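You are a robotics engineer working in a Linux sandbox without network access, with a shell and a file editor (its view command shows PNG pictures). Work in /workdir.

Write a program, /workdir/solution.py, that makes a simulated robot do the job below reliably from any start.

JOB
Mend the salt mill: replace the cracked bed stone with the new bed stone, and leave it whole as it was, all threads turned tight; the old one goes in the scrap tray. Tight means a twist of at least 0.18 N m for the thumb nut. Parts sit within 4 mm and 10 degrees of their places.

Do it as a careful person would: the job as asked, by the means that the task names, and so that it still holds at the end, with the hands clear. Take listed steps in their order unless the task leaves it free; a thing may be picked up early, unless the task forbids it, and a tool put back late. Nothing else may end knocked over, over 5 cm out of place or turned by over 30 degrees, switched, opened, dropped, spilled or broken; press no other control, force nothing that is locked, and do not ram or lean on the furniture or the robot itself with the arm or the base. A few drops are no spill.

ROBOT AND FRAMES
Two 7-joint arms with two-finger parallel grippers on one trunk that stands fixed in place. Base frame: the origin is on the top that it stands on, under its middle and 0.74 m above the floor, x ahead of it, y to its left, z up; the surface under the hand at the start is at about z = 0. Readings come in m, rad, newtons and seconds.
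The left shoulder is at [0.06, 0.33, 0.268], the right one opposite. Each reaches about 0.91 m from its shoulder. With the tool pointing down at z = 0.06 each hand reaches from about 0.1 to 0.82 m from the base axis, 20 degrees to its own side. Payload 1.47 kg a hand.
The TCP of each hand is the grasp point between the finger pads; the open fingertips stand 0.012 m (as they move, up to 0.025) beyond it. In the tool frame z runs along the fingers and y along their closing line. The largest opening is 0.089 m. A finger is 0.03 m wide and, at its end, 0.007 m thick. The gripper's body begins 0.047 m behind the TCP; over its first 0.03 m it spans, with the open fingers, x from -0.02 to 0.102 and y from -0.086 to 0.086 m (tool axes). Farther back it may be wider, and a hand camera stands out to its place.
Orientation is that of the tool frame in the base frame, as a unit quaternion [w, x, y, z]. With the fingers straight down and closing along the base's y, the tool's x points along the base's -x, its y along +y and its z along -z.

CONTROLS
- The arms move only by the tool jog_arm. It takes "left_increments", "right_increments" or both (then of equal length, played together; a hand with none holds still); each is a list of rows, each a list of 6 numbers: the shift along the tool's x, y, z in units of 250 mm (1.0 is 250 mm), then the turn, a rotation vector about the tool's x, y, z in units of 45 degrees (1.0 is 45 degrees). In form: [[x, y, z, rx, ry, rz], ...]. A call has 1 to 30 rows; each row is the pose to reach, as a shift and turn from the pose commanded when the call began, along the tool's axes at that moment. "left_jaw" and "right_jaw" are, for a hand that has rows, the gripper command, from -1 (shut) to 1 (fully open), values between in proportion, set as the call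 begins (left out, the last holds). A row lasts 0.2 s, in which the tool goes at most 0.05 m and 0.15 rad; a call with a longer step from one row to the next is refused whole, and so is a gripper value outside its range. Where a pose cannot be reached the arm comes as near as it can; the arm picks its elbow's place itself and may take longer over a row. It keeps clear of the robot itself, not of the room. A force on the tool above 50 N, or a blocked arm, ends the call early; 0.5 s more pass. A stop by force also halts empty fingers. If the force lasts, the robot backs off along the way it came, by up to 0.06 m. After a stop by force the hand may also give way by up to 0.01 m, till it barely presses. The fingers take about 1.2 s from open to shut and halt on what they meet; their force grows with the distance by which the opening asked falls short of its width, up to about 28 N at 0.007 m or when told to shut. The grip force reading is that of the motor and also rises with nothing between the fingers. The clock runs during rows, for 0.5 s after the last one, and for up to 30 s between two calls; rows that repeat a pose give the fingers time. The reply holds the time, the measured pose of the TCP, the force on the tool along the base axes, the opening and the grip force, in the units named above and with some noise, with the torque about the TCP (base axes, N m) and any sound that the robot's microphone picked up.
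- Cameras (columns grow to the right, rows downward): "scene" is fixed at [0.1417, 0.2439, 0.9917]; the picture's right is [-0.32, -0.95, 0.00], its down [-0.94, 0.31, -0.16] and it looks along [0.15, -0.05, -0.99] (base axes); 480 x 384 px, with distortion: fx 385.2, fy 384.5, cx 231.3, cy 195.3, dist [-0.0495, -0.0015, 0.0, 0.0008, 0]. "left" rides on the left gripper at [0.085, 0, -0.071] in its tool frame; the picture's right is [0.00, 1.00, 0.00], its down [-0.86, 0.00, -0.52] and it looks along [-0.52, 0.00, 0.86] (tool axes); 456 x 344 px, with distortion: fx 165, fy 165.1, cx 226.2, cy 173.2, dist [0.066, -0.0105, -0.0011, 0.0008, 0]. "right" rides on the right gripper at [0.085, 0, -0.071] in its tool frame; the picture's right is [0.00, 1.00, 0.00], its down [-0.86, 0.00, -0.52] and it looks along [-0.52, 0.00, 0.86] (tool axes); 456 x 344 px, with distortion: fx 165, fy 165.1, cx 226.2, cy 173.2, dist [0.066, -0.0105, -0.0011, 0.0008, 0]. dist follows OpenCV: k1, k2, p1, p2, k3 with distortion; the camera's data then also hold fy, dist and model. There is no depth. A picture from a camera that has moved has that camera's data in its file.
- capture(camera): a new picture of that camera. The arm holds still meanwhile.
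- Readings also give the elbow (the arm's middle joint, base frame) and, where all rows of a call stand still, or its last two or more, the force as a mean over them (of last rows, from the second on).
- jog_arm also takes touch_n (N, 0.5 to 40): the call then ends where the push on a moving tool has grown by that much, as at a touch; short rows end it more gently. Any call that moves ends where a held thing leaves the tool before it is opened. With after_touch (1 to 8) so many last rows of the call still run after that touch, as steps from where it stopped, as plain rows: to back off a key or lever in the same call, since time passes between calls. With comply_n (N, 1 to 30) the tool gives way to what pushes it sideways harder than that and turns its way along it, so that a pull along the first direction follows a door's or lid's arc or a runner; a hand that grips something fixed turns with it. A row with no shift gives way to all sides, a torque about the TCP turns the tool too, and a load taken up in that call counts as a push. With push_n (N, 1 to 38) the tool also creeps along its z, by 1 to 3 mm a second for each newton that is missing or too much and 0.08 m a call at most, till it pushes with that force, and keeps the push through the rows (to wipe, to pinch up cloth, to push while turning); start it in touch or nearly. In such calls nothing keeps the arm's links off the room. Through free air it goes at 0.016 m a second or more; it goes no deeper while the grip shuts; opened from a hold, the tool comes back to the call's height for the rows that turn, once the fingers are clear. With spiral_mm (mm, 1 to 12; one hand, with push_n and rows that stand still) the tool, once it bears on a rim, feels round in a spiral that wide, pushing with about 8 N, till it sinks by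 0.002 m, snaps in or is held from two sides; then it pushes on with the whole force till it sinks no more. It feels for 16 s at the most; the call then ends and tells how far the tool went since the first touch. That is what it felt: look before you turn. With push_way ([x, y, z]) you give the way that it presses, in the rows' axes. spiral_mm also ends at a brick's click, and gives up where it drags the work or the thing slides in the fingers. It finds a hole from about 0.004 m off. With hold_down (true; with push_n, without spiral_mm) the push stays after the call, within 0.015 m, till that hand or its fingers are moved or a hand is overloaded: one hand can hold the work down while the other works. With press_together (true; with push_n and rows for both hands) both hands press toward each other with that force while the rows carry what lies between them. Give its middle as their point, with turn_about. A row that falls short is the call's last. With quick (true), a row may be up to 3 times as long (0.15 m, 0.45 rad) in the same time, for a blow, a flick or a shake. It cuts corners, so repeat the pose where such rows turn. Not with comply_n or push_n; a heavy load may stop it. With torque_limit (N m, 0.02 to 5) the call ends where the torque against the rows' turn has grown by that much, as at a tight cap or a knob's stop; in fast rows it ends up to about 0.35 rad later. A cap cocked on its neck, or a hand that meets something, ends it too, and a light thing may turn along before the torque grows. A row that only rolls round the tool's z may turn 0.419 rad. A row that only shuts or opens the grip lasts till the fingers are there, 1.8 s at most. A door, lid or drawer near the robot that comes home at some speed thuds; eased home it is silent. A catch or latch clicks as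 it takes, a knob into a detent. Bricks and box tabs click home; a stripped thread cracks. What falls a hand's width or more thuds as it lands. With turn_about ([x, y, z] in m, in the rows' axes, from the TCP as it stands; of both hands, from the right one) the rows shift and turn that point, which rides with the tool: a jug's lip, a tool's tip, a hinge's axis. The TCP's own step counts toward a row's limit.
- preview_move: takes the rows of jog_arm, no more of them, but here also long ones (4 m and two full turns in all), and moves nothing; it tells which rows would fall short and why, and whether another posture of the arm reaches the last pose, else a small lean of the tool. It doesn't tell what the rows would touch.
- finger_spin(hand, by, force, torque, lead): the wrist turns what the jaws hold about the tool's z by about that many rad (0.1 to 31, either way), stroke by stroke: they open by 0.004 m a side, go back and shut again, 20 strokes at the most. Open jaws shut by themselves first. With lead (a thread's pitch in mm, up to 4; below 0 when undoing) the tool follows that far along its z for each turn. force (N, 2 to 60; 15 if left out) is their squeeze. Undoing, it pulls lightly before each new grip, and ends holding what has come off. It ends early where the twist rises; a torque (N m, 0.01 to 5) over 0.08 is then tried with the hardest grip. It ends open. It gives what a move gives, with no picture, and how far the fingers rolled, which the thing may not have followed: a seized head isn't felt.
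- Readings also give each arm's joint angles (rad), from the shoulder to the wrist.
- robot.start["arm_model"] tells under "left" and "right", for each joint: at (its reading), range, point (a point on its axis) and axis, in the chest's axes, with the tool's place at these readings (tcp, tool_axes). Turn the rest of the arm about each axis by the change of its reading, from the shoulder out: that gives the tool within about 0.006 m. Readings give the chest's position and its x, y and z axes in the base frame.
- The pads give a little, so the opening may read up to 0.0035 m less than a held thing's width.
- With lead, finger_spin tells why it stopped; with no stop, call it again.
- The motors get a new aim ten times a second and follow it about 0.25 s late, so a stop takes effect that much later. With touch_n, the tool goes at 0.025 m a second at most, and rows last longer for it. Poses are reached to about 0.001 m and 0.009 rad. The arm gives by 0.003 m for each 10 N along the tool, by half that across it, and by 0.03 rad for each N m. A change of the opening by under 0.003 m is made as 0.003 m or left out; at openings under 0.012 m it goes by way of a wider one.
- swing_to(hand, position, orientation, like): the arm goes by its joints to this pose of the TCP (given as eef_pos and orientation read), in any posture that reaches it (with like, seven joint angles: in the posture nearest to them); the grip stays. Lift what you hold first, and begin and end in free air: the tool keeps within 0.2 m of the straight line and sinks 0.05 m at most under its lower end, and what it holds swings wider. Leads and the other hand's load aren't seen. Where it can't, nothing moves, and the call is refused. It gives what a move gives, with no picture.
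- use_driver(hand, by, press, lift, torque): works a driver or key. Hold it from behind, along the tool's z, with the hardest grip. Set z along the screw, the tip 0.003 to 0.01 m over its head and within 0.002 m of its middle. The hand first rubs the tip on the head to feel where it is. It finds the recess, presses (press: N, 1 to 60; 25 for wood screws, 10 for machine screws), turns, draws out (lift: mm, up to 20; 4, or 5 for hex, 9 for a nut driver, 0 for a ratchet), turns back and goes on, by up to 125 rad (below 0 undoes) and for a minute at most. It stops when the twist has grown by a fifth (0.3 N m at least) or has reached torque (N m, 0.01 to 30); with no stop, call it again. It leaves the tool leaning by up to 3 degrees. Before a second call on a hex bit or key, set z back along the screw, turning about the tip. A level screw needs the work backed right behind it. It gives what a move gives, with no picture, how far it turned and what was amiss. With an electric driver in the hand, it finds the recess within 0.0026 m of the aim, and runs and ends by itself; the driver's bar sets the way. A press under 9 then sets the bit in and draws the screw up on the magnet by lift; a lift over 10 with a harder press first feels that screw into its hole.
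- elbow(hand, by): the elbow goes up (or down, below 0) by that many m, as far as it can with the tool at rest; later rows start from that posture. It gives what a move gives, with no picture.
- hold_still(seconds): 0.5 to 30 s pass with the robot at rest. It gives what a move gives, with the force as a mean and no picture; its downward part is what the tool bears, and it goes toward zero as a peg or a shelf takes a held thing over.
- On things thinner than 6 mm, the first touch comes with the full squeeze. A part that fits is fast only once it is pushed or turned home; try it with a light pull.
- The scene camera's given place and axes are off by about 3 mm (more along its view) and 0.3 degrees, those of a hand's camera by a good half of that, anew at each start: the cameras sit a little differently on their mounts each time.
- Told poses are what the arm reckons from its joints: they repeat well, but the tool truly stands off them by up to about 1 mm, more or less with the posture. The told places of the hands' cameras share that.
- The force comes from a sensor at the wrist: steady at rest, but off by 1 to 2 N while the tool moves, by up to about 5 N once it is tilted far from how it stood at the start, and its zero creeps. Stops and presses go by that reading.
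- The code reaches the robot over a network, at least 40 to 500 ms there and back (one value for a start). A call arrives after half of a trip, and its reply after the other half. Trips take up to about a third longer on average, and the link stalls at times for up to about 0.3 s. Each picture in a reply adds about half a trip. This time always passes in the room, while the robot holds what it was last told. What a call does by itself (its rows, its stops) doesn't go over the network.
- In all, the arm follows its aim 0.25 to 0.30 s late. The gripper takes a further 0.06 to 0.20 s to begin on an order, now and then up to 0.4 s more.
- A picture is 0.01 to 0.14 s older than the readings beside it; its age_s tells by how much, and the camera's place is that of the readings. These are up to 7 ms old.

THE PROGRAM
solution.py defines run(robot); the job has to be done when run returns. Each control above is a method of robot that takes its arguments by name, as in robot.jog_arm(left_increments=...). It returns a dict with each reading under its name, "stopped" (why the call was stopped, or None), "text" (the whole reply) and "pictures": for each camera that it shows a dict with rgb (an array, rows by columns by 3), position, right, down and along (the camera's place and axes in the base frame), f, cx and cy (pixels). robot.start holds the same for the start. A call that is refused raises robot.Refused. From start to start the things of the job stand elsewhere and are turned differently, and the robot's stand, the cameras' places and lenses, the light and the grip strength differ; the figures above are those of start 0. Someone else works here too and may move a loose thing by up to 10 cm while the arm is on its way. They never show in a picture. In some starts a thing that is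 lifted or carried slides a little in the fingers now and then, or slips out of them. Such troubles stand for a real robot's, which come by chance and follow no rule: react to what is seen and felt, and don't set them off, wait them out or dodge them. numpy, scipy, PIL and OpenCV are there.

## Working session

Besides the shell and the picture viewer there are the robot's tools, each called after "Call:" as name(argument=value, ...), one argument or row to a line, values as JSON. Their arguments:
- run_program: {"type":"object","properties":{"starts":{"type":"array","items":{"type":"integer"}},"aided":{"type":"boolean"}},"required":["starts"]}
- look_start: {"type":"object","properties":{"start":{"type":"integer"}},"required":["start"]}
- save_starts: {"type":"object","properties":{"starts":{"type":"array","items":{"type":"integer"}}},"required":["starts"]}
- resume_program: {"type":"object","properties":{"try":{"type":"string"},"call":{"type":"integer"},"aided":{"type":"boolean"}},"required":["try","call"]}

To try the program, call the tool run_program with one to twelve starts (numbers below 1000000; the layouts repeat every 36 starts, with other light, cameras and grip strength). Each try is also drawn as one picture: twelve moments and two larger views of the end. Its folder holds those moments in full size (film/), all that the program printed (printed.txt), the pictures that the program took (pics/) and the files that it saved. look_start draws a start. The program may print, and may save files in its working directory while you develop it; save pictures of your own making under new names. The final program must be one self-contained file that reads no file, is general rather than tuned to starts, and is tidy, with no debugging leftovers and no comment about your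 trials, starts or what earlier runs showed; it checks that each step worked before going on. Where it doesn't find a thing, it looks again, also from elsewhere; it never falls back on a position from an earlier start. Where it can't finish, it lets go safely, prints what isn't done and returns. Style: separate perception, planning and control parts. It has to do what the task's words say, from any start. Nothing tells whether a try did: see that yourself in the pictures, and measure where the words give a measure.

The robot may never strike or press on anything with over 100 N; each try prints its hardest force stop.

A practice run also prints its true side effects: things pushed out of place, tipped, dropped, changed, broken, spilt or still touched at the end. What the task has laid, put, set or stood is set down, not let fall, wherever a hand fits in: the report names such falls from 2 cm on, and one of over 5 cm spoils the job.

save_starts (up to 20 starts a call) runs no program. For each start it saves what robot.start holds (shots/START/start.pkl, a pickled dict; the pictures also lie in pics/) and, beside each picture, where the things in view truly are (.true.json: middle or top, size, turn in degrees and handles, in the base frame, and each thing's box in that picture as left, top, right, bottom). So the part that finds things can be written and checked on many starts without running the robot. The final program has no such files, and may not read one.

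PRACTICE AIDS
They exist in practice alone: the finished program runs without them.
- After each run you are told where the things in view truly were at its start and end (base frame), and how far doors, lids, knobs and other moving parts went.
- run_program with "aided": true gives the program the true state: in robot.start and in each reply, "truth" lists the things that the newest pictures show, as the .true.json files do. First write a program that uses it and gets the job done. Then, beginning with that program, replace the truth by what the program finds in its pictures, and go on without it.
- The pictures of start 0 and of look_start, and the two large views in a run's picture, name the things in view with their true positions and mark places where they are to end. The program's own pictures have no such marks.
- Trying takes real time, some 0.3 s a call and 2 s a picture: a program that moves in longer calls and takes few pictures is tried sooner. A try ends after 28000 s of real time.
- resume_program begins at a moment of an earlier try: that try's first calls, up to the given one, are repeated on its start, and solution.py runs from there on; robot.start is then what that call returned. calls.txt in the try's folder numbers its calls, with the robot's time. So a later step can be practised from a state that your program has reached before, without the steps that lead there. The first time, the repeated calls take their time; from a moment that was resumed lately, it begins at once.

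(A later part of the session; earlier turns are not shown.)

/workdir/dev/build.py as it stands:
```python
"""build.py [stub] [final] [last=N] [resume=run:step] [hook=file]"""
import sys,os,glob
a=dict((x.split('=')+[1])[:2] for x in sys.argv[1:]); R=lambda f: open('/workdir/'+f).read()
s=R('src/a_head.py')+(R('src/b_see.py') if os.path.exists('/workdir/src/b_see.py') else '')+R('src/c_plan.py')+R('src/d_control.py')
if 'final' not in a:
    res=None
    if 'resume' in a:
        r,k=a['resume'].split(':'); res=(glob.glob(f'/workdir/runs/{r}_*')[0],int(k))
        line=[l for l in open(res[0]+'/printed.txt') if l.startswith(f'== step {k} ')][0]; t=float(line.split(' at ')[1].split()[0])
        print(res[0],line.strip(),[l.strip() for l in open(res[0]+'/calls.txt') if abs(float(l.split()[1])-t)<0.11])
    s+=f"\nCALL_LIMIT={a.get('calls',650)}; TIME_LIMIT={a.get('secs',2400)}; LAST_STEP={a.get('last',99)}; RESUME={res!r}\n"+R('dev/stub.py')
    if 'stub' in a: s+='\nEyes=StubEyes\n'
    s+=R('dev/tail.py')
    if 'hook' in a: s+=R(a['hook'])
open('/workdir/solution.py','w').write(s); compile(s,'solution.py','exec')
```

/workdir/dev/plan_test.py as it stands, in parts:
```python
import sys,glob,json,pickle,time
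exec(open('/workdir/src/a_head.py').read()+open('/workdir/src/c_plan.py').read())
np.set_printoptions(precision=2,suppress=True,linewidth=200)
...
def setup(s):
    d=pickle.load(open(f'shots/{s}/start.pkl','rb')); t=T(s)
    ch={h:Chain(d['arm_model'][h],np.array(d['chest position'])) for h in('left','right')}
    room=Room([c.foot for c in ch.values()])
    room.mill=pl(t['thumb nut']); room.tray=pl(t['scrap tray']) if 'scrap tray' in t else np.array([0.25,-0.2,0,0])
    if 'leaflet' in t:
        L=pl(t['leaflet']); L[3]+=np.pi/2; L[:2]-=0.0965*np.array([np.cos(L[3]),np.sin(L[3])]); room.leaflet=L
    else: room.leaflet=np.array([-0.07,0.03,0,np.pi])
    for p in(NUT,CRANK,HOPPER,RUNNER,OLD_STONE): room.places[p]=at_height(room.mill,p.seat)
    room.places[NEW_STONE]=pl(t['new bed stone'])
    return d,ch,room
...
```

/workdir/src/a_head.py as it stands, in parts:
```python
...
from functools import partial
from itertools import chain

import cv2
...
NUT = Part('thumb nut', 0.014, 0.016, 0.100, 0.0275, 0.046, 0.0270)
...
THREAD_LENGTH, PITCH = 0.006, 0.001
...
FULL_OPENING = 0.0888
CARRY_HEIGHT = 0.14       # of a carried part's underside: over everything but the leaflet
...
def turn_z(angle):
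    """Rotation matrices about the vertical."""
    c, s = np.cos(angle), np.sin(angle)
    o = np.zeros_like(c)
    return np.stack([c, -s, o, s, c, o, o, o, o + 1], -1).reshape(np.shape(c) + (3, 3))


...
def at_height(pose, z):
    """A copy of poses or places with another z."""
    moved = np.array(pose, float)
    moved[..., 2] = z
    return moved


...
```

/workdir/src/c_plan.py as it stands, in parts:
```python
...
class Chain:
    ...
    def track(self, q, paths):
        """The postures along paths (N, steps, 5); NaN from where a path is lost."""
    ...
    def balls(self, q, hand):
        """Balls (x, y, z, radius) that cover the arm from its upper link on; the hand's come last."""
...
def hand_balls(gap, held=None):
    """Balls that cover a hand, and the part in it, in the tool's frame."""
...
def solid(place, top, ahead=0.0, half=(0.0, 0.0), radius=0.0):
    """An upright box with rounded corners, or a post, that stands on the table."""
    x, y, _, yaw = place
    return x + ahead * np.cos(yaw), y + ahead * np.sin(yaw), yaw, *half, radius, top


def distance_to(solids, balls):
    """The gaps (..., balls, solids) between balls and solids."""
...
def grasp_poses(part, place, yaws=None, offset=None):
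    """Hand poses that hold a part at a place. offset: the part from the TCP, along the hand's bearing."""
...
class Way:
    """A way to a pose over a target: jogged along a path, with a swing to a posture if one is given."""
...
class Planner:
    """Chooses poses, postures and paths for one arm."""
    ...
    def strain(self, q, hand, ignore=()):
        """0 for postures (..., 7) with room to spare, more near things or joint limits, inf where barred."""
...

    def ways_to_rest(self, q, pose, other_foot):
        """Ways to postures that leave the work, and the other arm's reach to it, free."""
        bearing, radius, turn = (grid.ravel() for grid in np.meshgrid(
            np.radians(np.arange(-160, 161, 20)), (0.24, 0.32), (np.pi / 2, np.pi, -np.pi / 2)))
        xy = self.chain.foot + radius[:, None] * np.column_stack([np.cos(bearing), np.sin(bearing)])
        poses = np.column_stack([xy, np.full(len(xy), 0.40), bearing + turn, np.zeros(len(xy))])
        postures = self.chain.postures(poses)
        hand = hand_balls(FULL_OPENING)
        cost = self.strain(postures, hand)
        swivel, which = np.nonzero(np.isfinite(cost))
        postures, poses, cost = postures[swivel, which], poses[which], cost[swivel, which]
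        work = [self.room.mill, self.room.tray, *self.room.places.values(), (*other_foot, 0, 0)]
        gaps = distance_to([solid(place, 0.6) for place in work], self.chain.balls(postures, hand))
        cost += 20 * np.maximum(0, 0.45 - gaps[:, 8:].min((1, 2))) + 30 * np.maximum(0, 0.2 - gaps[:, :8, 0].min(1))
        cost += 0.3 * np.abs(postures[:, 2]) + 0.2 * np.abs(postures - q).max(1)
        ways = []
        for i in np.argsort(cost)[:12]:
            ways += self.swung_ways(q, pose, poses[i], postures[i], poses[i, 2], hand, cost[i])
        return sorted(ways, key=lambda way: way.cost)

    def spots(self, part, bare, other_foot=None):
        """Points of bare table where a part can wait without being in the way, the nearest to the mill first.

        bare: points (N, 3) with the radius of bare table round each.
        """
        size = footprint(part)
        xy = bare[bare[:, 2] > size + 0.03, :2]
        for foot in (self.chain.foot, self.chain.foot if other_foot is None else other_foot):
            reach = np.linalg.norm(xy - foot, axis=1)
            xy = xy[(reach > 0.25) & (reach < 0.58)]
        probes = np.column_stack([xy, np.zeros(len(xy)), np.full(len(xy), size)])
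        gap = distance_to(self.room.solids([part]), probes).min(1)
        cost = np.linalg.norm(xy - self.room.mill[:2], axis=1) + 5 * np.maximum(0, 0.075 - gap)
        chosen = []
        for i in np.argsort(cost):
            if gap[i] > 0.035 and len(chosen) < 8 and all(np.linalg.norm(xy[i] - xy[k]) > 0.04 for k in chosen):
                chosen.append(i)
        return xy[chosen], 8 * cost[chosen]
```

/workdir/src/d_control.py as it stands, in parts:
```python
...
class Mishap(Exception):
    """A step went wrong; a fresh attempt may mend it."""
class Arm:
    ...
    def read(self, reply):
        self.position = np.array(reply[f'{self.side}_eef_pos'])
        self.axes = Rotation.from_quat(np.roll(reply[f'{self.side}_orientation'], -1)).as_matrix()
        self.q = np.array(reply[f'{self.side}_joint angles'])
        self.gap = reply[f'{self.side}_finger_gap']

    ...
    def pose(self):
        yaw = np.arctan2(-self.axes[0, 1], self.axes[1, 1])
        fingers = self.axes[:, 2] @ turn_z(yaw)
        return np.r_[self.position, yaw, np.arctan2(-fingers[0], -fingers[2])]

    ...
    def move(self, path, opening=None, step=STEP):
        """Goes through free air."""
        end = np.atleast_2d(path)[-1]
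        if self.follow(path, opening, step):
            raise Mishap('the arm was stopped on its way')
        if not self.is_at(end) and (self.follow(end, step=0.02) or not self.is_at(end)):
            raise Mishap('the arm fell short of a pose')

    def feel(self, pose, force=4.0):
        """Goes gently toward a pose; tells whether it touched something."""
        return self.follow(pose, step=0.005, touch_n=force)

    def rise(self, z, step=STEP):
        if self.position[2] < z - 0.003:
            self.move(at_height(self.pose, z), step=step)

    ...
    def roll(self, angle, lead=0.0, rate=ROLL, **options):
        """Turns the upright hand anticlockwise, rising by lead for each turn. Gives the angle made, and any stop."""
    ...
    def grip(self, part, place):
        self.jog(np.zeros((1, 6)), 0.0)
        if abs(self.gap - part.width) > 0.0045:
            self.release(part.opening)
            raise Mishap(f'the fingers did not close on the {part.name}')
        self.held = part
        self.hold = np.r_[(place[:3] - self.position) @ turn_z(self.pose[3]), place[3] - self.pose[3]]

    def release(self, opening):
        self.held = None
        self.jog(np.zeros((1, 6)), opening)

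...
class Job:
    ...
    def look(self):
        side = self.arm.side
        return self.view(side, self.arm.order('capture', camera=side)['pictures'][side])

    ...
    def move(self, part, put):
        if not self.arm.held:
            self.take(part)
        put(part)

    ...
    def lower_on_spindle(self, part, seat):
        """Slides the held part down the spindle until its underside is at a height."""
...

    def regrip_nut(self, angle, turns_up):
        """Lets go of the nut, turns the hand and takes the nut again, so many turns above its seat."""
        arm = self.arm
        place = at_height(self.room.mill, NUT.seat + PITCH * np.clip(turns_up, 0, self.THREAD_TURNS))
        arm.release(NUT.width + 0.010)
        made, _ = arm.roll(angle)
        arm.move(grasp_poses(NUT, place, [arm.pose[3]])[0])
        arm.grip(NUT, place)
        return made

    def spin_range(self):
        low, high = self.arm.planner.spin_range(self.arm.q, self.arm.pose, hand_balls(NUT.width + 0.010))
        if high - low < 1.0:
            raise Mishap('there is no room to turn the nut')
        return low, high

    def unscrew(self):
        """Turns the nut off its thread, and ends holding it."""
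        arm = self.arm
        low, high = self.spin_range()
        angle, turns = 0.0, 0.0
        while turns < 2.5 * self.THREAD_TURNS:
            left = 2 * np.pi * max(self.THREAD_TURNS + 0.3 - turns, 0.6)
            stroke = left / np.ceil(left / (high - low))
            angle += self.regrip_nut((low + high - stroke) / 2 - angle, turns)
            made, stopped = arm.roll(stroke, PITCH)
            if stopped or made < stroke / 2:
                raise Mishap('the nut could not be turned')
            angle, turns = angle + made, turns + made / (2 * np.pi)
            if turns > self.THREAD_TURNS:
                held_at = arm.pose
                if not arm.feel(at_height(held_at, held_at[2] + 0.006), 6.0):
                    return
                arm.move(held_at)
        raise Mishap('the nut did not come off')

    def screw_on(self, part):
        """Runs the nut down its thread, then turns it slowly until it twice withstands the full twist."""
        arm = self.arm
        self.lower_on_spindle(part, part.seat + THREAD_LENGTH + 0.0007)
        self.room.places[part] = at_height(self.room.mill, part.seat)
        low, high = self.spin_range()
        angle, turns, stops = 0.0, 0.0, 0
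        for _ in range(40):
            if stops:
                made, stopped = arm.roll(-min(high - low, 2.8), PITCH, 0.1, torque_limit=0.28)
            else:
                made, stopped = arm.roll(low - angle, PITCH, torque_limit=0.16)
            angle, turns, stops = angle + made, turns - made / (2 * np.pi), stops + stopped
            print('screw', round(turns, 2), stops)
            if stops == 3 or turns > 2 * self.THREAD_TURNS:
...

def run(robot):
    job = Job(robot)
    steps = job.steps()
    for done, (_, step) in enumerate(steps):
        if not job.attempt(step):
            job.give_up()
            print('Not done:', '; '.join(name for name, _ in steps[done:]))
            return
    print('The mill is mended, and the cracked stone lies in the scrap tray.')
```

```bash
cd /workdir; sed -i 's/room=Room(\[c.foot for c in ch.values()\])/room=Room(); room.feet=[c.foot for c in ch.values()]/' dev/plan_test.py; cat > dev/t.py <<'EOF'
exec(open('/workdir/dev/plan_test.py').read().split("if __name__")[0])
d,ch,room=setup(0)
for h in ch:
    o='right' if h=='left' else 'left'
    hb=hand_balls(FULL_OPENING)
    room.resting_arm=ch[o].balls(np.array([d[o+'_joint angles']]),hb)[0]
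    P=Planner(ch[h],room); q=np.array(d[h+'_joint angles']); pose=np.r_[d[h+'_eef_pos'],0,0]
    print(h,q,ch[h].low,ch[h].high,ch[h].axes[0],P.strain(q,hb))
    old=P.swung_ways
    def sw(q,pose,target,posture,hover,hand,cost):
        r=old(q,pose,target,posture,hover,hand,cost); print(target,posture,round(cost,2),len(r)); return r
    P.swung_ways=sw
    print(P.ways_to_rest(q,pose,ch[o].foot)[:1])
EOF
python3 dev/t.py
```

```text
left [ 1.21 -0.92 -0.57  2.05 -0.47  1.9  -2.46] [-3.05 -2.02 -3.05  0.55 -3.05  0.15 -3.05] [3.05 2.06 3.05 3.16 3.05 3.11 3.05] [ 0.  0. -1.] 0.0
[0.12 0.65 0.4  4.54 0.  ] [-1.4  -0.5   0.    2.01  0.    1.63 -0.  ] 0.52 1
[0.   0.65 0.4  3.32 0.  ] [-1.06 -0.58 -0.45  2.   -0.24  1.67 -1.29] 0.59 1
[0.   0.65 0.4  4.89 0.  ] [-1.75 -0.5   0.    2.01  0.    1.63 -0.  ] 0.59 1
[0.   0.65 0.4  3.32 0.  ] [-1.75 -0.5   0.    2.01  0.    1.63 -1.57] 0.59 1
[0.02 0.57 0.4  4.89 0.  ] [-1.75 -0.75  0.    2.17  0.    1.73 -0.  ] 0.59 1
[-0.1   0.61  0.4   3.67  0.  ] [-1.41 -0.58 -0.45  2.   -0.24  1.67 -1.29] 0.66 1
[-0.1   0.61  0.4   3.67  0.  ] [-2.09 -0.5   0.    2.01  0.    1.63 -1.57] 0.66 1
[-0.1   0.61  0.4   5.24  0.  ] [-2.09 -0.5   0.    2.01  0.    1.63 -0.  ] 0.66 1
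[0.12 0.65 0.4  4.54 0.  ] [-0.71 -0.58 -0.45  2.   -0.24  1.67  0.28] 0.68 1
[0.   0.65 0.4  4.89 0.  ] [-1.06 -0.58 -0.45  2.   -0.24  1.67  0.28] 0.68 1
[-0.1   0.61  0.4   5.24  0.  ] [-1.41 -0.58 -0.45  2.   -0.24  1.67  0.28] 0.68 1
[0.12 0.65 0.4  2.97 0.  ] [-0.71 -0.58 -0.45  2.   -0.24  1.67 -1.29] 0.69 1
[Way(cost=np.float64(3.020837475329632), target=array([0.12, 0.65, 0.4 , 4.54, 0.  ]), path=array([[0.33, 0.32, 0.41, 0.  , 0.  ],
       [0.12, 0.65, 0.4 , 4.54, 0.  ],
       [0.12, 0.65, 0.4 , 4.54, 0.  ]]), posture=array([-1.4 , -0.5 ,  0.  ,  2.01,  0.  ,  1.63, -0.  ]))]
right [ 0.77  0.06  0.08  1.66 -0.01  1.42 -2.29] [-3.05 -2.02 -3.05  0.55 -3.05  0.15 -3.05] [3.05 2.06 3.05 3.16 3.05 3.11 3.05] [0. 0. 1.] 0.0
[-0.24 -0.22  0.4   1.22  0.  ] [ 2.11 -0.58  0.45  2.    0.24  1.67 -1.85] 0.47 0
[-0.24 -0.22  0.4   1.22  0.  ] [ 2.79 -0.5   0.    2.01  0.    1.63 -1.57] 0.47 0
[-0.06 -0.54  0.4  -3.67  0.  ] [-1.14 -0.93 -0.45  2.14 -0.37  1.85 -1.01] 0.52 0
[-0.1  -0.61  0.4  -3.67  0.  ] [-1.41 -0.58 -0.45  2.   -0.24  1.67 -1.29] 0.57 0
[-0.06 -0.54  0.4   1.05  0.  ] [-2.09 -0.75  0.    2.17  0.    1.73  0.  ] 0.57 0
[-0.1  -0.61  0.4   1.05  0.  ] [-2.09 -0.5   0.    2.01  0.    1.63  0.  ] 0.57 0
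[-0.1  -0.61  0.4  -3.67  0.  ] [-2.09 -0.5   0.    2.01  0.    1.63 -1.57] 0.57 0
[-0.06 -0.54  0.4  -3.67  0.  ] [-2.09 -0.75  0.    2.17  0.    1.73 -1.57] 0.57 0
[-0.12 -0.48  0.4  -4.01  0.  ] [-1.49 -0.93 -0.45  2.14 -0.37  1.85 -1.01] 0.59 0
[-0.19 -0.54  0.4  -4.01  0.  ] [-1.76 -0.58 -0.45  2.   -0.24  1.67 -1.29] 0.64 0
[-0.12 -0.48  0.4   0.7   0.  ] [-2.44 -0.75  0.    2.17  0.    1.73  0.  ] 0.64 0
[-0.19 -0.54  0.4   0.7   0.  ] [-2.44 -0.5   0.    2.01  0.    1.63  0.  ] 0.64 0
[]
```

```bash
cd /workdir; python3 - <<'EOF'
p='/workdir/src/c_plan.py'; s=open(p).read()
old=s[s.index("    def ways_to_rest"):s.index("    def spots(")]
new='''    def ways_to_rest(self, q, pose, other_foot):
        """Ways up, in and round the arm's foot, to postures that leave the work and the other arm free."""
        bearing = np.arctan2(*(pose[:2] - self.chain.foot)[::-1])
        top, share = at_height(pose, 0.40), np.linspace(0, 1, 14)
        paths = []
        for sweep, radius, turn in product(np.radians(np.arange(-180, 181, 20)), (0.24, 0.32), (-1.5, 0.0, 1.5)):
            arc = np.outer(share, [0, 0, 0, sweep + turn, -pose[4]]) + top
            arc[:, :2] = self.chain.foot + radius * turn_z(bearing + sweep * share)[:, :2, 0]
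            paths.append(np.vstack([(pose + top) / 2, top, (top + arc[0]) / 2, arc]))
        paths, hand = np.array(paths), hand_balls(FULL_OPENING)
        postures = self.chain.track(q, paths)
        cost = self.strain(postures[:, 1:], hand).max(1)
        last = np.nan_to_num(postures[:, -1])
        work = [self.room.mill, self.room.tray, *self.room.places.values(), (*other_foot, 0, 0)]
        gaps = distance_to([solid(place, 0.6) for place in work], self.chain.balls(last, hand))
        cost += 20 * np.maximum(0, 0.42 - gaps[:, 8:].min((1, 2))) + 30 * np.maximum(0, 0.2 - gaps[:, :8, 0].min(1))
        cost += 0.2 * np.abs(last - q).max(1)
        return [Way(cost[i], paths[i, -1], paths[i]) for i in np.argsort(cost)[:8] if np.isfinite(cost[i])]

'''
s=s.replace(old,new)
open(p,'w').write(s)
p='/workdir/src/a_head.py'; s=open(p).read()
s=s.replace("from itertools import chain\n","from itertools import chain, product\n")
open(p,'w').write(s)
EOF
python3 dev/build.py stub; timeout 500 python3 dev/fake.py 0 | cut -c1-170 | grep -v "view\|true" | awk 'NR<60 || /step|Mis|DONE|Trace|Error|File/'
```

```text
== step 0 find the things at 0.0 s, real 0 s, cpu 0 s, calls 0
== step 1 measure the mill at 0.0 s, real 0 s, cpu 0 s, calls 0
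     4.9 jog_arm r n=19  p=[-0.1753, -0.2827, 0.3993] yaw=34 F=0 Tz=0 g=0.0888 q7=-1.9
     8.6 jog_arm l n=9 {'left_jaw': 1.0} p=[0.417, 0.219, 0.21] yaw=30 F=0 Tz=0 g=0.0888 q7=-2.0
     9.1 capture l n=0  p=[0.417, 0.219, 0.21] yaw=30 F=0 Tz=0 g=0.0888 q7=-2.0
    10.3 jog_arm l n=2  p=[0.417, 0.219, 0.146] yaw=30 F=0 Tz=0 g=0.0888 q7=-2.0
    13.3 jog_arm l n=11  p=[0.417, 0.219, 0.146] yaw=-80 F=0 Tz=0 g=0.0888 q7=2.1
    13.8 capture l n=0  p=[0.417, 0.219, 0.146] yaw=-80 F=0 Tz=0 g=0.0888 q7=2.1
    15.4 jog_arm l n=4  p=[0.417, 0.219, 0.146] yaw=-170 F=0 Tz=0 g=0.0888 q7=0.6
    15.9 capture l n=0  p=[0.417, 0.219, 0.146] yaw=-170 F=0 Tz=0 g=0.0888 q7=0.6
    17.5 jog_arm l n=4  p=[0.417, 0.219, 0.146] yaw=100 F=0 Tz=0 g=0.0888 q7=-0.9
    18.0 capture l n=0  p=[0.417, 0.219, 0.146] yaw=100 F=0 Tz=0 g=0.0888 q7=-0.9
    19.6 jog_arm l n=4  p=[0.417, 0.219, 0.146] yaw=10 F=0 Tz=0 g=0.0888 q7=-2.4
    20.1 capture l n=0  p=[0.417, 0.219, 0.146] yaw=10 F=0 Tz=0 g=0.0888 q7=-2.4
== step 2 take the thumb nut off at 20.1 s, real 1 s, cpu 1 s, calls 14
    22.4 jog_arm l n=2 {'left_jaw': 0.04} p=[0.417, 0.219, 0.167] yaw=15 F=0 Tz=0 g=0.046 q7=-2.3
    23.4 jog_arm l n=1  p=[0.417, 0.219, 0.157] yaw=15 F=0 Tz=0 g=0.046 q7=-2.3
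    25.6 jog_arm l n=7 {'touch_n': 5.0} p=[0.417, 0.219, 0.127] yaw=15 F=0 Tz=0 g=0.046 q7=-2.3
    27.4 jog_arm l n=1 {'left_jaw': -0.16} p=[0.417, 0.219, 0.127] yaw=15 F=0 Tz=0 g=0.0375 q7=-2.3
    28.6 jog_arm l n=2  p=[0.417, 0.219, 0.127] yaw=-18 F=0 Tz=0 g=0.0375 q7=-2.8
    29.6 jog_arm l n=1  p=[0.417, 0.219, 0.127] yaw=-18 F=0 Tz=0 g=0.0375 q7=-2.8
    31.4 jog_arm l n=1 {'left_jaw': -1.0} p=[0.417, 0.219, 0.127] yaw=-18 F=0 Tz=0 g=0.0275 q7=-2.8
    35.2 jog_arm l n=15  p=[0.417, 0.219, 0.1279] yaw=-54 F=0 Tz=0 g=0.0275 q7=2.6
    37.0 jog_arm l n=1 {'left_jaw': -0.16} p=[0.417, 0.219, 0.1279] yaw=-54 F=0 Tz=0 g=0.0375 q7=2.6
    40.8 jog_arm l n=15  p=[0.417, 0.219, 0.1279] yaw=-18 F=0 Tz=0 g=0.0375 q7=-2.8
    41.8 jog_arm l n=1  p=[0.417, 0.219, 0.1279] yaw=-18 F=0 Tz=0 g=0.0375 q7=-2.8
    43.6 jog_arm l n=1 {'left_jaw': -1.0} p=[0.417, 0.219, 0.1279] yaw=-18 F=0 Tz=0 g=0.0275 q7=-2.8
    47.4 jog_arm l n=15  p=[0.417, 0.219, 0.1288] yaw=-54 F=0 Tz=0 g=0.0275 q7=2.6
    49.2 jog_arm l n=1 {'left_jaw': -0.16} p=[0.417, 0.219, 0.1288] yaw=-54 F=0 Tz=0 g=0.0375 q7=2.6
    53.0 jog_arm l n=15  p=[0.417, 0.219, 0.1288] yaw=-18 F=0 Tz=0 g=0.0375 q7=-2.9
    54.0 jog_arm l n=1  p=[0.417, 0.219, 0.1288] yaw=-18 F=0 Tz=0 g=0.0375 q7=-2.9
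    55.8 jog_arm l n=1 {'left_jaw': -1.0} p=[0.417, 0.219, 0.1288] yaw=-18 F=0 Tz=0 g=0.0275 q7=-2.9
    59.6 jog_arm l n=15  p=[0.417, 0.219, 0.1297] yaw=-54 F=0 Tz=0 g=0.0275 q7=2.6
    61.4 jog_arm l n=1 {'left_jaw': -0.16} p=[0.417, 0.219, 0.1297] yaw=-54 F=0 Tz=0 g=0.0375 q7=2.6
    65.2 jog_arm l n=15  p=[0.417, 0.219, 0.1297] yaw=-18 F=0 Tz=0 g=0.0375 q7=-2.9
    66.2 jog_arm l n=1  p=[0.417, 0.219, 0.1297] yaw=-18 F=0 Tz=0 g=0.0375 q7=-2.9
    68.0 jog_arm l n=1 {'left_jaw': -1.0} p=[0.417, 0.219, 0.1297] yaw=-18 F=0 Tz=0 g=0.0275 q7=-2.9
    71.8 jog_arm l n=15  p=[0.417, 0.219, 0.1306] yaw=-54 F=0 Tz=0 g=0.0275 q7=2.5
    73.6 jog_arm l n=1 {'left_jaw': -0.16} p=[0.417, 0.219, 0.1306] yaw=-54 F=0 Tz=0 g=0.0375 q7=2.5
    77.4 jog_arm l n=15  p=[0.417, 0.219, 0.1306] yaw=-18 F=0 Tz=0 g=0.0375 q7=-2.9
    78.4 jog_arm l n=1  p=[0.417, 0.219, 0.1306] yaw=-18 F=0 Tz=0 g=0.0375 q7=-2.9
    80.2 jog_arm l n=1 {'left_jaw': -1.0} p=[0.417, 0.219, 0.1306] yaw=-18 F=0 Tz=0 g=0.0275 q7=-2.9
    84.0 jog_arm l n=15  p=[0.417, 0.219, 0.1315] yaw=-54 F=0 Tz=0 g=0.0275 q7=2.5
    85.8 jog_arm l n=1 {'left_jaw': -0.16} p=[0.417, 0.219, 0.1315] yaw=-54 F=0 Tz=0 g=0.0375 q7=2.5
    89.6 jog_arm l n=15  p=[0.417, 0.219, 0.1315] yaw=-18 F=0 Tz=0 g=0.0375 q7=-2.9
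    90.6 jog_arm l n=1  p=[0.417, 0.219, 0.1315] yaw=-18 F=0 Tz=0 g=0.0375 q7=-2.9
    92.4 jog_arm l n=1 {'left_jaw': -1.0} p=[0.417, 0.219, 0.1315] yaw=-18 F=0 Tz=0 g=0.0275 q7=-2.9
    96.2 jog_arm l n=15  p=[0.417, 0.219, 0.1324] yaw=-54 F=0 Tz=0 g=0.0275 q7=2.5
    98.0 jog_arm l n=1 {'left_jaw': -0.16} p=[0.417, 0.219, 0.1324] yaw=-54 F=0 Tz=0 g=0.0375 q7=2.5
   101.8 jog_arm l n=15  p=[0.417, 0.219, 0.1324] yaw=-18 F=0 Tz=0 g=0.0375 q7=-2.9
   102.8 jog_arm l n=1  p=[0.417, 0.219, 0.1324] yaw=-18 F=0 Tz=0 g=0.0375 q7=-2.9
   104.6 jog_arm l n=1 {'left_jaw': -1.0} p=[0.417, 0.219, 0.1324] yaw=-18 F=0 Tz=0 g=0.0275 q7=-2.9
   108.4 jog_arm l n=15  p=[0.417, 0.219, 0.1333] yaw=-54 F=0 Tz=0 g=0.0275 q7=2.5
   109.6 jog_arm l n=2 {'touch_n': 6.0} p=[0.417, 0.219, 0.1393] yaw=-54 F=0 Tz=0 g=0.0275 q7=2.5
   111.0 jog_arm l n=3  p=[0.417, 0.219, 0.167] yaw=-54 F=0 Tz=0 g=0.0275 q7=2.5
   113.7 jog_arm l n=8  p=[0.537, 0.329, 0.167] yaw=-54 F=0 Tz=0 g=0.0275 q7=2.2
   114.2 capture l n=0  p=[0.537, 0.329, 0.167] yaw=-54 F=0 Tz=0 g=0.0275 q7=2.2
   held: seen - reckoned (mm, deg) [0. 0. 0.] 0.0
   115.4 jog_arm l n=2  p=[0.537, 0.329, 0.097] yaw=-54 F=0 Tz=0 g=0.0275 q7=2.1
== step 3 take the crank off at 122.8 s, real 1 s, cpu 2 s, calls 62
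== step 4 take the hopper off at 146.1 s, real 1 s, cpu 2 s, calls 75
== step 5 take the runner stone off at 170.4 s, real 2 s, cpu 2 s, calls 88
== step 6 scrap the cracked bed stone at 195.7 s, real 2 s, cpu 2 s, calls 101
== step 7 fit the new bed stone at 221.5 s, real 2 s, cpu 3 s, calls 115
== step 8 fit the runner stone at 258.7 s, real 3 s, cpu 3 s, calls 134
== step 9 fit the hopper at 286.9 s, real 3 s, cpu 3 s, calls 152
== step 10 fit the crank at 314.5 s, real 3 s, cpu 4 s, calls 170
== step 11 screw the thumb nut tight at 339.3 s, real 3 s, cpu 4 s, calls 188
== step 12 take the hand clear at 468.5 s, real 4 s, cpu 4 s, calls 247
DONE at 469.7 s, real 4 s, cpu 4 s, calls 248
0 left least gap 0.010 swings 0 cpu 4 ['DONE at 469.7 s, real 4 s, cpu 4 s, calls 248']
```

```bash
cd /workdir; python3 - <<'EOF'
p='/workdir/src/d_control.py'; s=open(p).read()
old=s[s.index("    def regrip_nut"):s.index("def run(robot)")]
new='''    def spin_range(self):
        low, high = self.arm.planner.spin_range(self.arm.q, self.arm.pose, hand_balls(NUT.width + 0.010))
        if high - low < 1.0:
            raise Mishap('there is no room to turn the nut')
        return low, high

    def regrip_nut(self, angle, turns_up):
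        """Lets go of the nut, turns the hand and takes the nut again, so many turns above its seat."""
        arm = self.arm
        place = at_height(self.room.mill, NUT.seat + PITCH * np.clip(turns_up, 0, self.THREAD_TURNS))
        arm.release(NUT.width + 0.010)
        arm.roll(angle)
        arm.move(grasp_poses(NUT, place, [arm.pose[3]])[0])
        arm.grip(NUT, place)

    def unscrew(self):
        """Turns the nut off its thread, and ends holding it."""
        arm, turns = self.arm, 0.0
        while turns < 2.5 * self.THREAD_TURNS:
            low, high = self.spin_range()
            left = 2 * np.pi * max(self.THREAD_TURNS + 0.3 - turns, 0.6)
            stroke = left / np.ceil(left / (high - low))
            self.regrip_nut((low + high - stroke) / 2, turns)
            made, stopped = arm.roll(stroke, PITCH)
            if stopped or made < stroke / 2:
                raise Mishap('the nut could not be turned')
            turns += made / (2 * np.pi)
            if turns > self.THREAD_TURNS:
                held_at = arm.pose
                if not arm.feel(at_height(held_at, held_at[2] + 0.006), 6.0):
                    return
                arm.move(held_at)
        raise Mishap('the nut did not come off')

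    def screw_on(self, part):
        """Runs the nut down its thread, then turns it slowly until it twice withstands the full twist."""
        arm = self.arm
        self.lower_on_spindle(part, part.seat + THREAD_LENGTH + 0.0007)
        self.room.places[part] = at_height(self.room.mill, part.seat)
        turns, stops = 0.0, 0
        for _ in range(40):
            low, _ = self.spin_range()
            if stops:
                made, stopped = arm.roll(max(low, -2.8), PITCH, 0.1, torque_limit=0.28)
            else:
                made, stopped = arm.roll(low, PITCH, torque_limit=0.16)
            turns, stops = turns - made / (2 * np.pi), stops + stopped
            print('screw', round(turns, 2), stops)
            if stops == 3 or turns > 2 * self.THREAD_TURNS:
                break
            low, high = self.spin_range()
            self.regrip_nut(np.clip(low + 3.0, 0, high) if stops else high, self.THREAD_TURNS - turns)
        arm.release(part.opening)
        if stops < 3 or turns < self.THREAD_TURNS - 1:
            raise Mishap('the nut did not come tight at the end of its thread')
        arm.rise(CARRY_HEIGHT + part.grip_up)
        self.look()


'''
s=s.replace(old,new)
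open(p,'w').write(s)
EOF
python3 dev/build.py stub; (timeout 550 python3 dev/fake.py $(seq 0 17) > /tmp/f1.txt &  timeout 550 python3 dev/fake.py $(seq 18 35) > /tmp/f2.txt; wait); cat /tmp/f1.txt /tmp/f2.txt | cut -c1-250
```

```text
0 left least gap 0.010 swings 0 cpu 4 ['DONE at 469.1 s, real 4 s, cpu 4 s, calls 248']
1 left least gap 0.020 swings 0 cpu 1 ['Mishap: no free spot is known.', 'Mishap: no free spot is known.', 'Mishap: no free spot is known.', 'Mishap: no free spot is known.', 'Mishap: no free spot is known.', 'Mishap: no free spot is known.']
2 left least gap 0.107 swings 0 cpu 2 ['Mishap: no free spot is known.', 'Mishap: no free spot is known.', 'Mishap: no free spot is known.', 'Mishap: no free spot is known.', 'Mishap: no free spot is known.', 'Mishap: no free spot is known.']
3 right least gap 0.047 swings 0 cpu 3 ['Mishap: no clear way was found.', 'Mishap: no clear way was found.', 'Mishap: no clear way was found.', 'Mishap: no clear way was found.', 'Mishap: no clear way was found.', 'Not done: measure the mill']
4 right least gap 0.045 swings 0 cpu 2 ['Mishap: no clear way was found.', 'Mishap: no clear way was found.', 'Mishap: no clear way was found.', 'Mishap: no clear way was found.', 'Mishap: no clear way was found.', 'Not done: measure the mill']
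5 right least gap 0.047 swings 0 cpu 1 ['Mishap: no free spot is known.', 'Mishap: no free spot is known.', 'Mishap: no free spot is known.', 'Mishap: no free spot is known.', 'Mishap: no free spot is known.', 'Mishap: no free spot is known.']
6 left least gap 0.057 swings 0 cpu 4 ['DONE at 471.7 s, real 4 s, cpu 18 s, calls 248']
7 right least gap 0.026 swings 0 cpu 2 ['Mishap: no free spot is known.', 'Mishap: no free spot is known.', 'Mishap: no free spot is known.', 'Mishap: no free spot is known.', 'Mishap: no free spot is known.', 'Mishap: no free spot is known.']
8 right least gap 0.016 swings 0 cpu 1 ['Mishap: no free spot is known.', 'Mishap: no free spot is known.', 'Mishap: no free spot is known.', 'Mishap: no free spot is known.', 'Mishap: no free spot is known.', 'Mishap: no free spot is known.']
9 left least gap -9.000 swings 0 cpu 3 ['LIMIT [nan nan nan nan nan nan nan]', 'Mishap: no clear way was found.', 'LIMIT [nan nan nan nan nan nan nan]', 'Mishap: no clear way was found.', 'Mishap: no clear way was found.', 'Mishap: no clear way was f
10 left least gap 0.020 swings 0 cpu 4 ['DONE at 474.3 s, real 4 s, cpu 29 s, calls 249']
11 left least gap 0.013 swings 0 cpu 2 ['Mishap: no free spot is known.', 'Mishap: no free spot is known.', 'Mishap: no free spot is known.', 'Mishap: no free spot is known.', 'Mishap: no free spot is known.', 'Mishap: no free spot is known.']
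12 right least gap 0.091 swings 0 cpu 3 ['Mishap: no clear way was found.', 'Mishap: no clear way was found.', 'Mishap: no clear way was found.', 'Mishap: no clear way was found.', 'Mishap: no clear way was found.', 'Not done: measure the mill']
13 right least gap 0.004 swings 0 cpu 2 ['Mishap: no free spot is known.', 'Mishap: no free spot is known.', 'Mishap: no free spot is known.', 'Mishap: no free spot is known.', 'Mishap: no free spot is known.', 'Mishap: no free spot is known.']
14 right least gap 0.045 swings 0 cpu 1 ['Mishap: no free spot is known.', 'Mishap: no free spot is known.', 'Mishap: no free spot is known.', 'Mishap: no free spot is known.', 'Mishap: no free spot is known.', 'Mishap: no free spot is known.']
15 left least gap 0.049 swings 0 cpu 4 ['DONE at 464.5 s, real 4 s, cpu 40 s, calls 248']
16 left least gap 0.032 swings 0 cpu 4 ['DONE at 476.9 s, real 4 s, cpu 44 s, calls 253']
17 right least gap 0.010 swings 0 cpu 1 ['Mishap: no free spot is known.', 'Mishap: no free spot is known.', 'Mishap: no free spot is known.', 'Mishap: no free spot is known.', 'Mishap: no free spot is known.', 'Mishap: no free spot is known.']
18 left least gap 0.032 swings 0 cpu 4 ['DONE at 475.3 s, real 4 s, cpu 5 s, calls 252']
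19 left least gap 0.048 swings 1 cpu 4 ['DONE at 468.9 s, real 4 s, cpu 9 s, calls 249']
20 right least gap 0.052 swings 0 cpu 1 ['Mishap: no free spot is known.', 'Mishap: no free spot is known.', 'Mishap: no free spot is known.', 'Mishap: no free spot is known.', 'Mishap: no free spot is known.', 'Mishap: no free spot is known.']
21 left least gap 0.004 swings 0 cpu 4 ['DONE at 478.3 s, real 4 s, cpu 15 s, calls 254']
22 right least gap 0.046 swings 0 cpu 2 ['Mishap: no free spot is known.', 'Mishap: no free spot is known.', 'Mishap: no free spot is known.', 'Mishap: no free spot is known.', 'Mishap: no free spot is known.', 'Mishap: no free spot is known.']
23 left least gap 0.020 swings 0 cpu 1 ['Mishap: no free spot is known.', 'Mishap: no free spot is known.', 'Mishap: no free spot is known.', 'Mishap: no free spot is known.', 'Mishap: no free spot is known.', 'Mishap: no free spot is known.']
24 left least gap 0.041 swings 0 cpu 5 ['DONE at 454.9 s, real 5 s, cpu 22 s, calls 247']
25 left least gap -9.000 swings 0 cpu 3 ['LIMIT [nan nan nan nan nan nan nan]', 'Mishap: no clear way was found.', 'LIMIT [nan nan nan nan nan nan nan]', 'Mishap: no clear way was found.', 'Mishap: no clear way was found.', 'Mishap: no clear way was 
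26 right least gap 0.080 swings 0 cpu 3 ['Mishap: no clear way was found.', 'Mishap: no clear way was found.', 'Mishap: no clear way was found.', 'Mishap: no clear way was found.', 'Mishap: no clear way was found.', 'Not done: measure the mill']
27 right least gap -9.000 swings 1 cpu 5 ['LIMIT [nan nan nan nan nan nan nan]', 'LIMIT [nan nan nan nan nan nan nan]', 'LIMIT [nan nan nan nan nan nan nan]', 'LIMIT [nan nan nan nan nan nan nan]', 'LIMIT [nan nan nan nan nan nan nan]', 'LIMIT [nan n
28 right least gap -9.000 swings 1 cpu 5 ['LIMIT [nan nan nan nan nan nan nan]', 'LIMIT [nan nan nan nan nan nan nan]', 'LIMIT [nan nan nan nan nan nan nan]', 'LIMIT [nan nan nan nan nan nan nan]', 'LIMIT [nan nan nan nan nan nan nan]', 'LIMIT [nan n
29 right least gap 0.072 swings 0 cpu 2 ['Mishap: no clear way was found.', 'Mishap: no clear way was found.', 'Mishap: no clear way was found.', 'Mishap: no clear way was found.', 'Mishap: no clear way was found.', 'Not done: measure the mill']
30 right least gap 0.043 swings 1 cpu 1 ['Mishap: no free spot is known.', 'Mishap: no free spot is known.', 'Mishap: no free spot is known.', 'Mishap: no free spot is known.', 'Mishap: no free spot is known.', 'Mishap: no free spot is known.']
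31 left least gap 0.019 swings 0 cpu 1 ['Mishap: no free spot is known.', 'Mishap: no free spot is known.', 'Mishap: no free spot is known.', 'Mishap: no free spot is known.', 'Mishap: no free spot is known.', 'Mishap: no free spot is known.']
32 right least gap 0.123 swings 0 cpu 3 ['Mishap: no clear way was found.', 'Mishap: no clear way was found.', 'Mishap: no clear way was found.', 'Mishap: no clear way was found.', 'Mishap: no clear way was found.', 'Not done: measure the mill']
33 left least gap 0.026 swings 0 cpu 4 ['DONE at 469.3 s, real 4 s, cpu 50 s, calls 252']
34 left least gap 0.017 swings 0 cpu 5 ['DONE at 472.3 s, real 5 s, cpu 54 s, calls 253']
35 left least gap 0.012 swings 0 cpu 5 ['DONE at 476.5 s, real 5 s, cpu 59 s, calls 249']
```

```bash
cd /workdir; for s in 2 5; do python3 dev/fake.py $s | cut -c1-170 | grep -v "view\|true" | grep -n -B6 -A2 -m1 Mishap; done; python3 dev/fake.py 9 | cut -c1-170 | grep -v "view\|true" | grep -B8 -A8 -m1 LIMIT;  python3 dev/fake.py 27 | cut -c1-170 | grep -v "view\|true" | grep -B8 -A3 -m1 LIMIT; python3 dev/fake.py 3 | cut -c1-170 | head -20
```

```text
76-== step 4 take the hopper off at 143.1 s, real 2 s, cpu 2 s, calls 75
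77-   146.4 jog_arm l n=7 {'left_jaw': 1.0} p=[0.34, 0.35, 0.1926] yaw=-90 F=0 Tz=0 g=0.0888 q7=1.4
78-   147.6 jog_arm l n=2  p=[0.34, 0.35, 0.1416] yaw=-90 F=0 Tz=0 g=0.0888 q7=1.4
79-   151.0 jog_arm l n=13 {'touch_n': 5.0} p=[0.34, 0.35, 0.0786] yaw=-90 F=0 Tz=0 g=0.0888 q7=1.4
80-   152.8 jog_arm l n=1 {'left_jaw': -1.0} p=[0.34, 0.35, 0.0786] yaw=-90 F=0 Tz=0 g=0.077 q7=1.4
81-   155.6 jog_arm l n=10  p=[0.34, 0.35, 0.1926] yaw=-90 F=0 Tz=0 g=0.077 q7=1.4
82:Mishap: no free spot is known.
83-Mishap: no free spot is known.
84-Mishap: no free spot is known.
63-== step 3 take the crank off at 119.4 s, real 1 s, cpu 2 s, calls 62
64-   124.7 jog_arm r n=17 {'right_jaw': -0.19} p=[0.3396, 0.2186, 0.1676] yaw=-90 F=0 Tz=0 g=0.036 q7=-0.4
65-   125.7 jog_arm r n=1  p=[0.3396, 0.2186, 0.1456] yaw=-90 F=0 Tz=0 g=0.036 q7=-0.4
66-   127.9 jog_arm r n=7 {'touch_n': 5.0} p=[0.3396, 0.2186, 0.1156] yaw=-90 F=0 Tz=0 g=0.036 q7=-0.4
67-   129.7 jog_arm r n=1 {'right_jaw': -1.0} p=[0.3396, 0.2186, 0.1156] yaw=-90 F=0 Tz=0 g=0.014 q7=-0.4
68-   131.5 jog_arm r n=5  p=[0.3392, 0.2182, 0.1676] yaw=-90 F=0 Tz=0 g=0.014 q7=-0.4
69:Mishap: no free spot is known.
70-Mishap: no free spot is known.
71-Mishap: no free spot is known.
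   198.8 jog_arm l n=17 {'touch_n': 5.0} p=[0.3387, 0.3452, 0.0609] yaw=-105 F=0 Tz=0 g=0.072 q7=2.3
   200.6 jog_arm l n=1 {'left_jaw': -1.0} p=[0.3387, 0.3452, 0.0609] yaw=-105 F=0 Tz=0 g=0.056 q7=2.3
   203.4 jog_arm l n=10  p=[0.3387, 0.3452, 0.1749] yaw=-105 F=0 Tz=0 g=0.056 q7=1.8
   207.1 jog_arm l n=13  p=[0.2423, -0.0176, 0.1749] yaw=-161 F=0 Tz=0 g=0.056 q7=1.9
   207.6 capture l n=0  p=[0.2423, -0.0176, 0.1749] yaw=-161 F=0 Tz=0 g=0.056 q7=1.9
   208.8 jog_arm l n=2  p=[0.2423, -0.0176, 0.1049] yaw=-161 F=0 Tz=0 g=0.056 q7=2.1
   212.6 jog_arm l n=15 {'touch_n': 3.0} p=[0.2423, -0.0176, 0.0369] yaw=-161 F=0 Tz=0 g=0.056 q7=2.1 touch
   214.4 jog_arm l n=1 {'left_jaw': 0.62} p=[0.2423, -0.0176, 0.0369] yaw=-161 F=0 Tz=0 g=0.072 q7=2.1
LIMIT [nan nan nan nan nan nan nan]
   216.0 jog_arm l n=4  p=[0.2423, -0.0176, 0.1749] yaw=-161 F=0 Tz=0 g=0.072 q7=0.0
   216.5 capture l n=0  p=[0.2423, -0.0176, 0.1749] yaw=-161 F=0 Tz=0 g=0.072 q7=0.0
== step 7 fit the new bed stone at 216.5 s, real 3 s, cpu 3 s, calls 115
Mishap: no clear way was found.
LIMIT [nan nan nan nan nan nan nan]
   217.7 jog_arm l n=2  p=[0.2423, -0.0176, 0.1926] yaw=-161 F=0 Tz=0 g=0.072 q7=0.0
Mishap: no clear way was found.
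Mishap: no clear way was found.
   339.9 capture r n=0  p=[0.1559, 0.0421, 0.1676] yaw=-45 F=0 Tz=0 g=0.014 q7=-0.6
   held: seen - reckoned (mm, deg) [0. 0. 0.] 0.0
   340.9 jog_arm r n=1  p=[0.1559, 0.0421, 0.1522] yaw=-45 F=0 Tz=0 g=0.014 q7=-0.6
   343.5 jog_arm r n=9 {'touch_n': 4.0} p=[0.1559, 0.0421, 0.1156] yaw=-45 F=0 Tz=0 g=0.014 q7=-0.6 touch
   345.3 jog_arm r n=1 {'right_jaw': -0.19} p=[0.1559, 0.0421, 0.1156] yaw=-45 F=0 Tz=0 g=0.036 q7=-0.6
   346.7 jog_arm r n=3  p=[0.1559, 0.0421, 0.1676] yaw=-45 F=0 Tz=0 g=0.036 q7=-0.6
   347.2 capture r n=0  p=[0.1559, 0.0421, 0.1676] yaw=-45 F=0 Tz=0 g=0.036 q7=-0.6
== step 11 screw the thumb nut tight at 347.2 s, real 4 s, cpu 4 s, calls 193
LIMIT [nan nan nan nan nan nan nan]
   350.9 jog_arm r n=9 {'right_jaw': 0.04} p=[0.2042, 0.2031, 0.1676] yaw=-75 F=0 Tz=0 g=0.046 q7=0.0
   351.4 capture r n=0  p=[0.2042, 0.2031, 0.1676] yaw=-75 F=0 Tz=0 g=0.046 q7=0.0
LIMIT [nan nan nan nan nan nan nan]
== step 0 find the things at 0.0 s, real 0 s, cpu 0 s, calls 0
== step 1 measure the mill at 0.0 s, real 0 s, cpu 0 s, calls 0
     4.9 jog_arm l n=19  p=[-0.2436, 0.4314, 0.4] yaw=54 F=0 Tz=0 g=0.0888 q7=2.0
Mishap: no clear way was found.
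     6.2 jog_arm l n=1  p=[-0.2436, 0.4314, 0.4] yaw=54 F=0 Tz=0 g=0.0888 q7=2.0
Mishap: no clear way was found.
     7.5 jog_arm l n=1  p=[-0.2436, 0.4314, 0.4] yaw=54 F=0 Tz=0 g=0.0888 q7=2.0
Mishap: no clear way was found.
     8.8 jog_arm l n=1  p=[-0.2436, 0.4314, 0.4] yaw=54 F=0 Tz=0 g=0.0888 q7=2.0
Mishap: no clear way was found.
    10.1 jog_arm l n=1  p=[-0.2436, 0.4314, 0.4] yaw=54 F=0 Tz=0 g=0.0888 q7=2.0
Mishap: no clear way was found.
Not done: measure the mill

3 right least gap 0.047 swings 0 cpu 3 ['Mishap: no clear way was found.', 'Mishap: no clear way was found.', 'Mishap: no clear way was found.', 'Mishap: no clear way was
```

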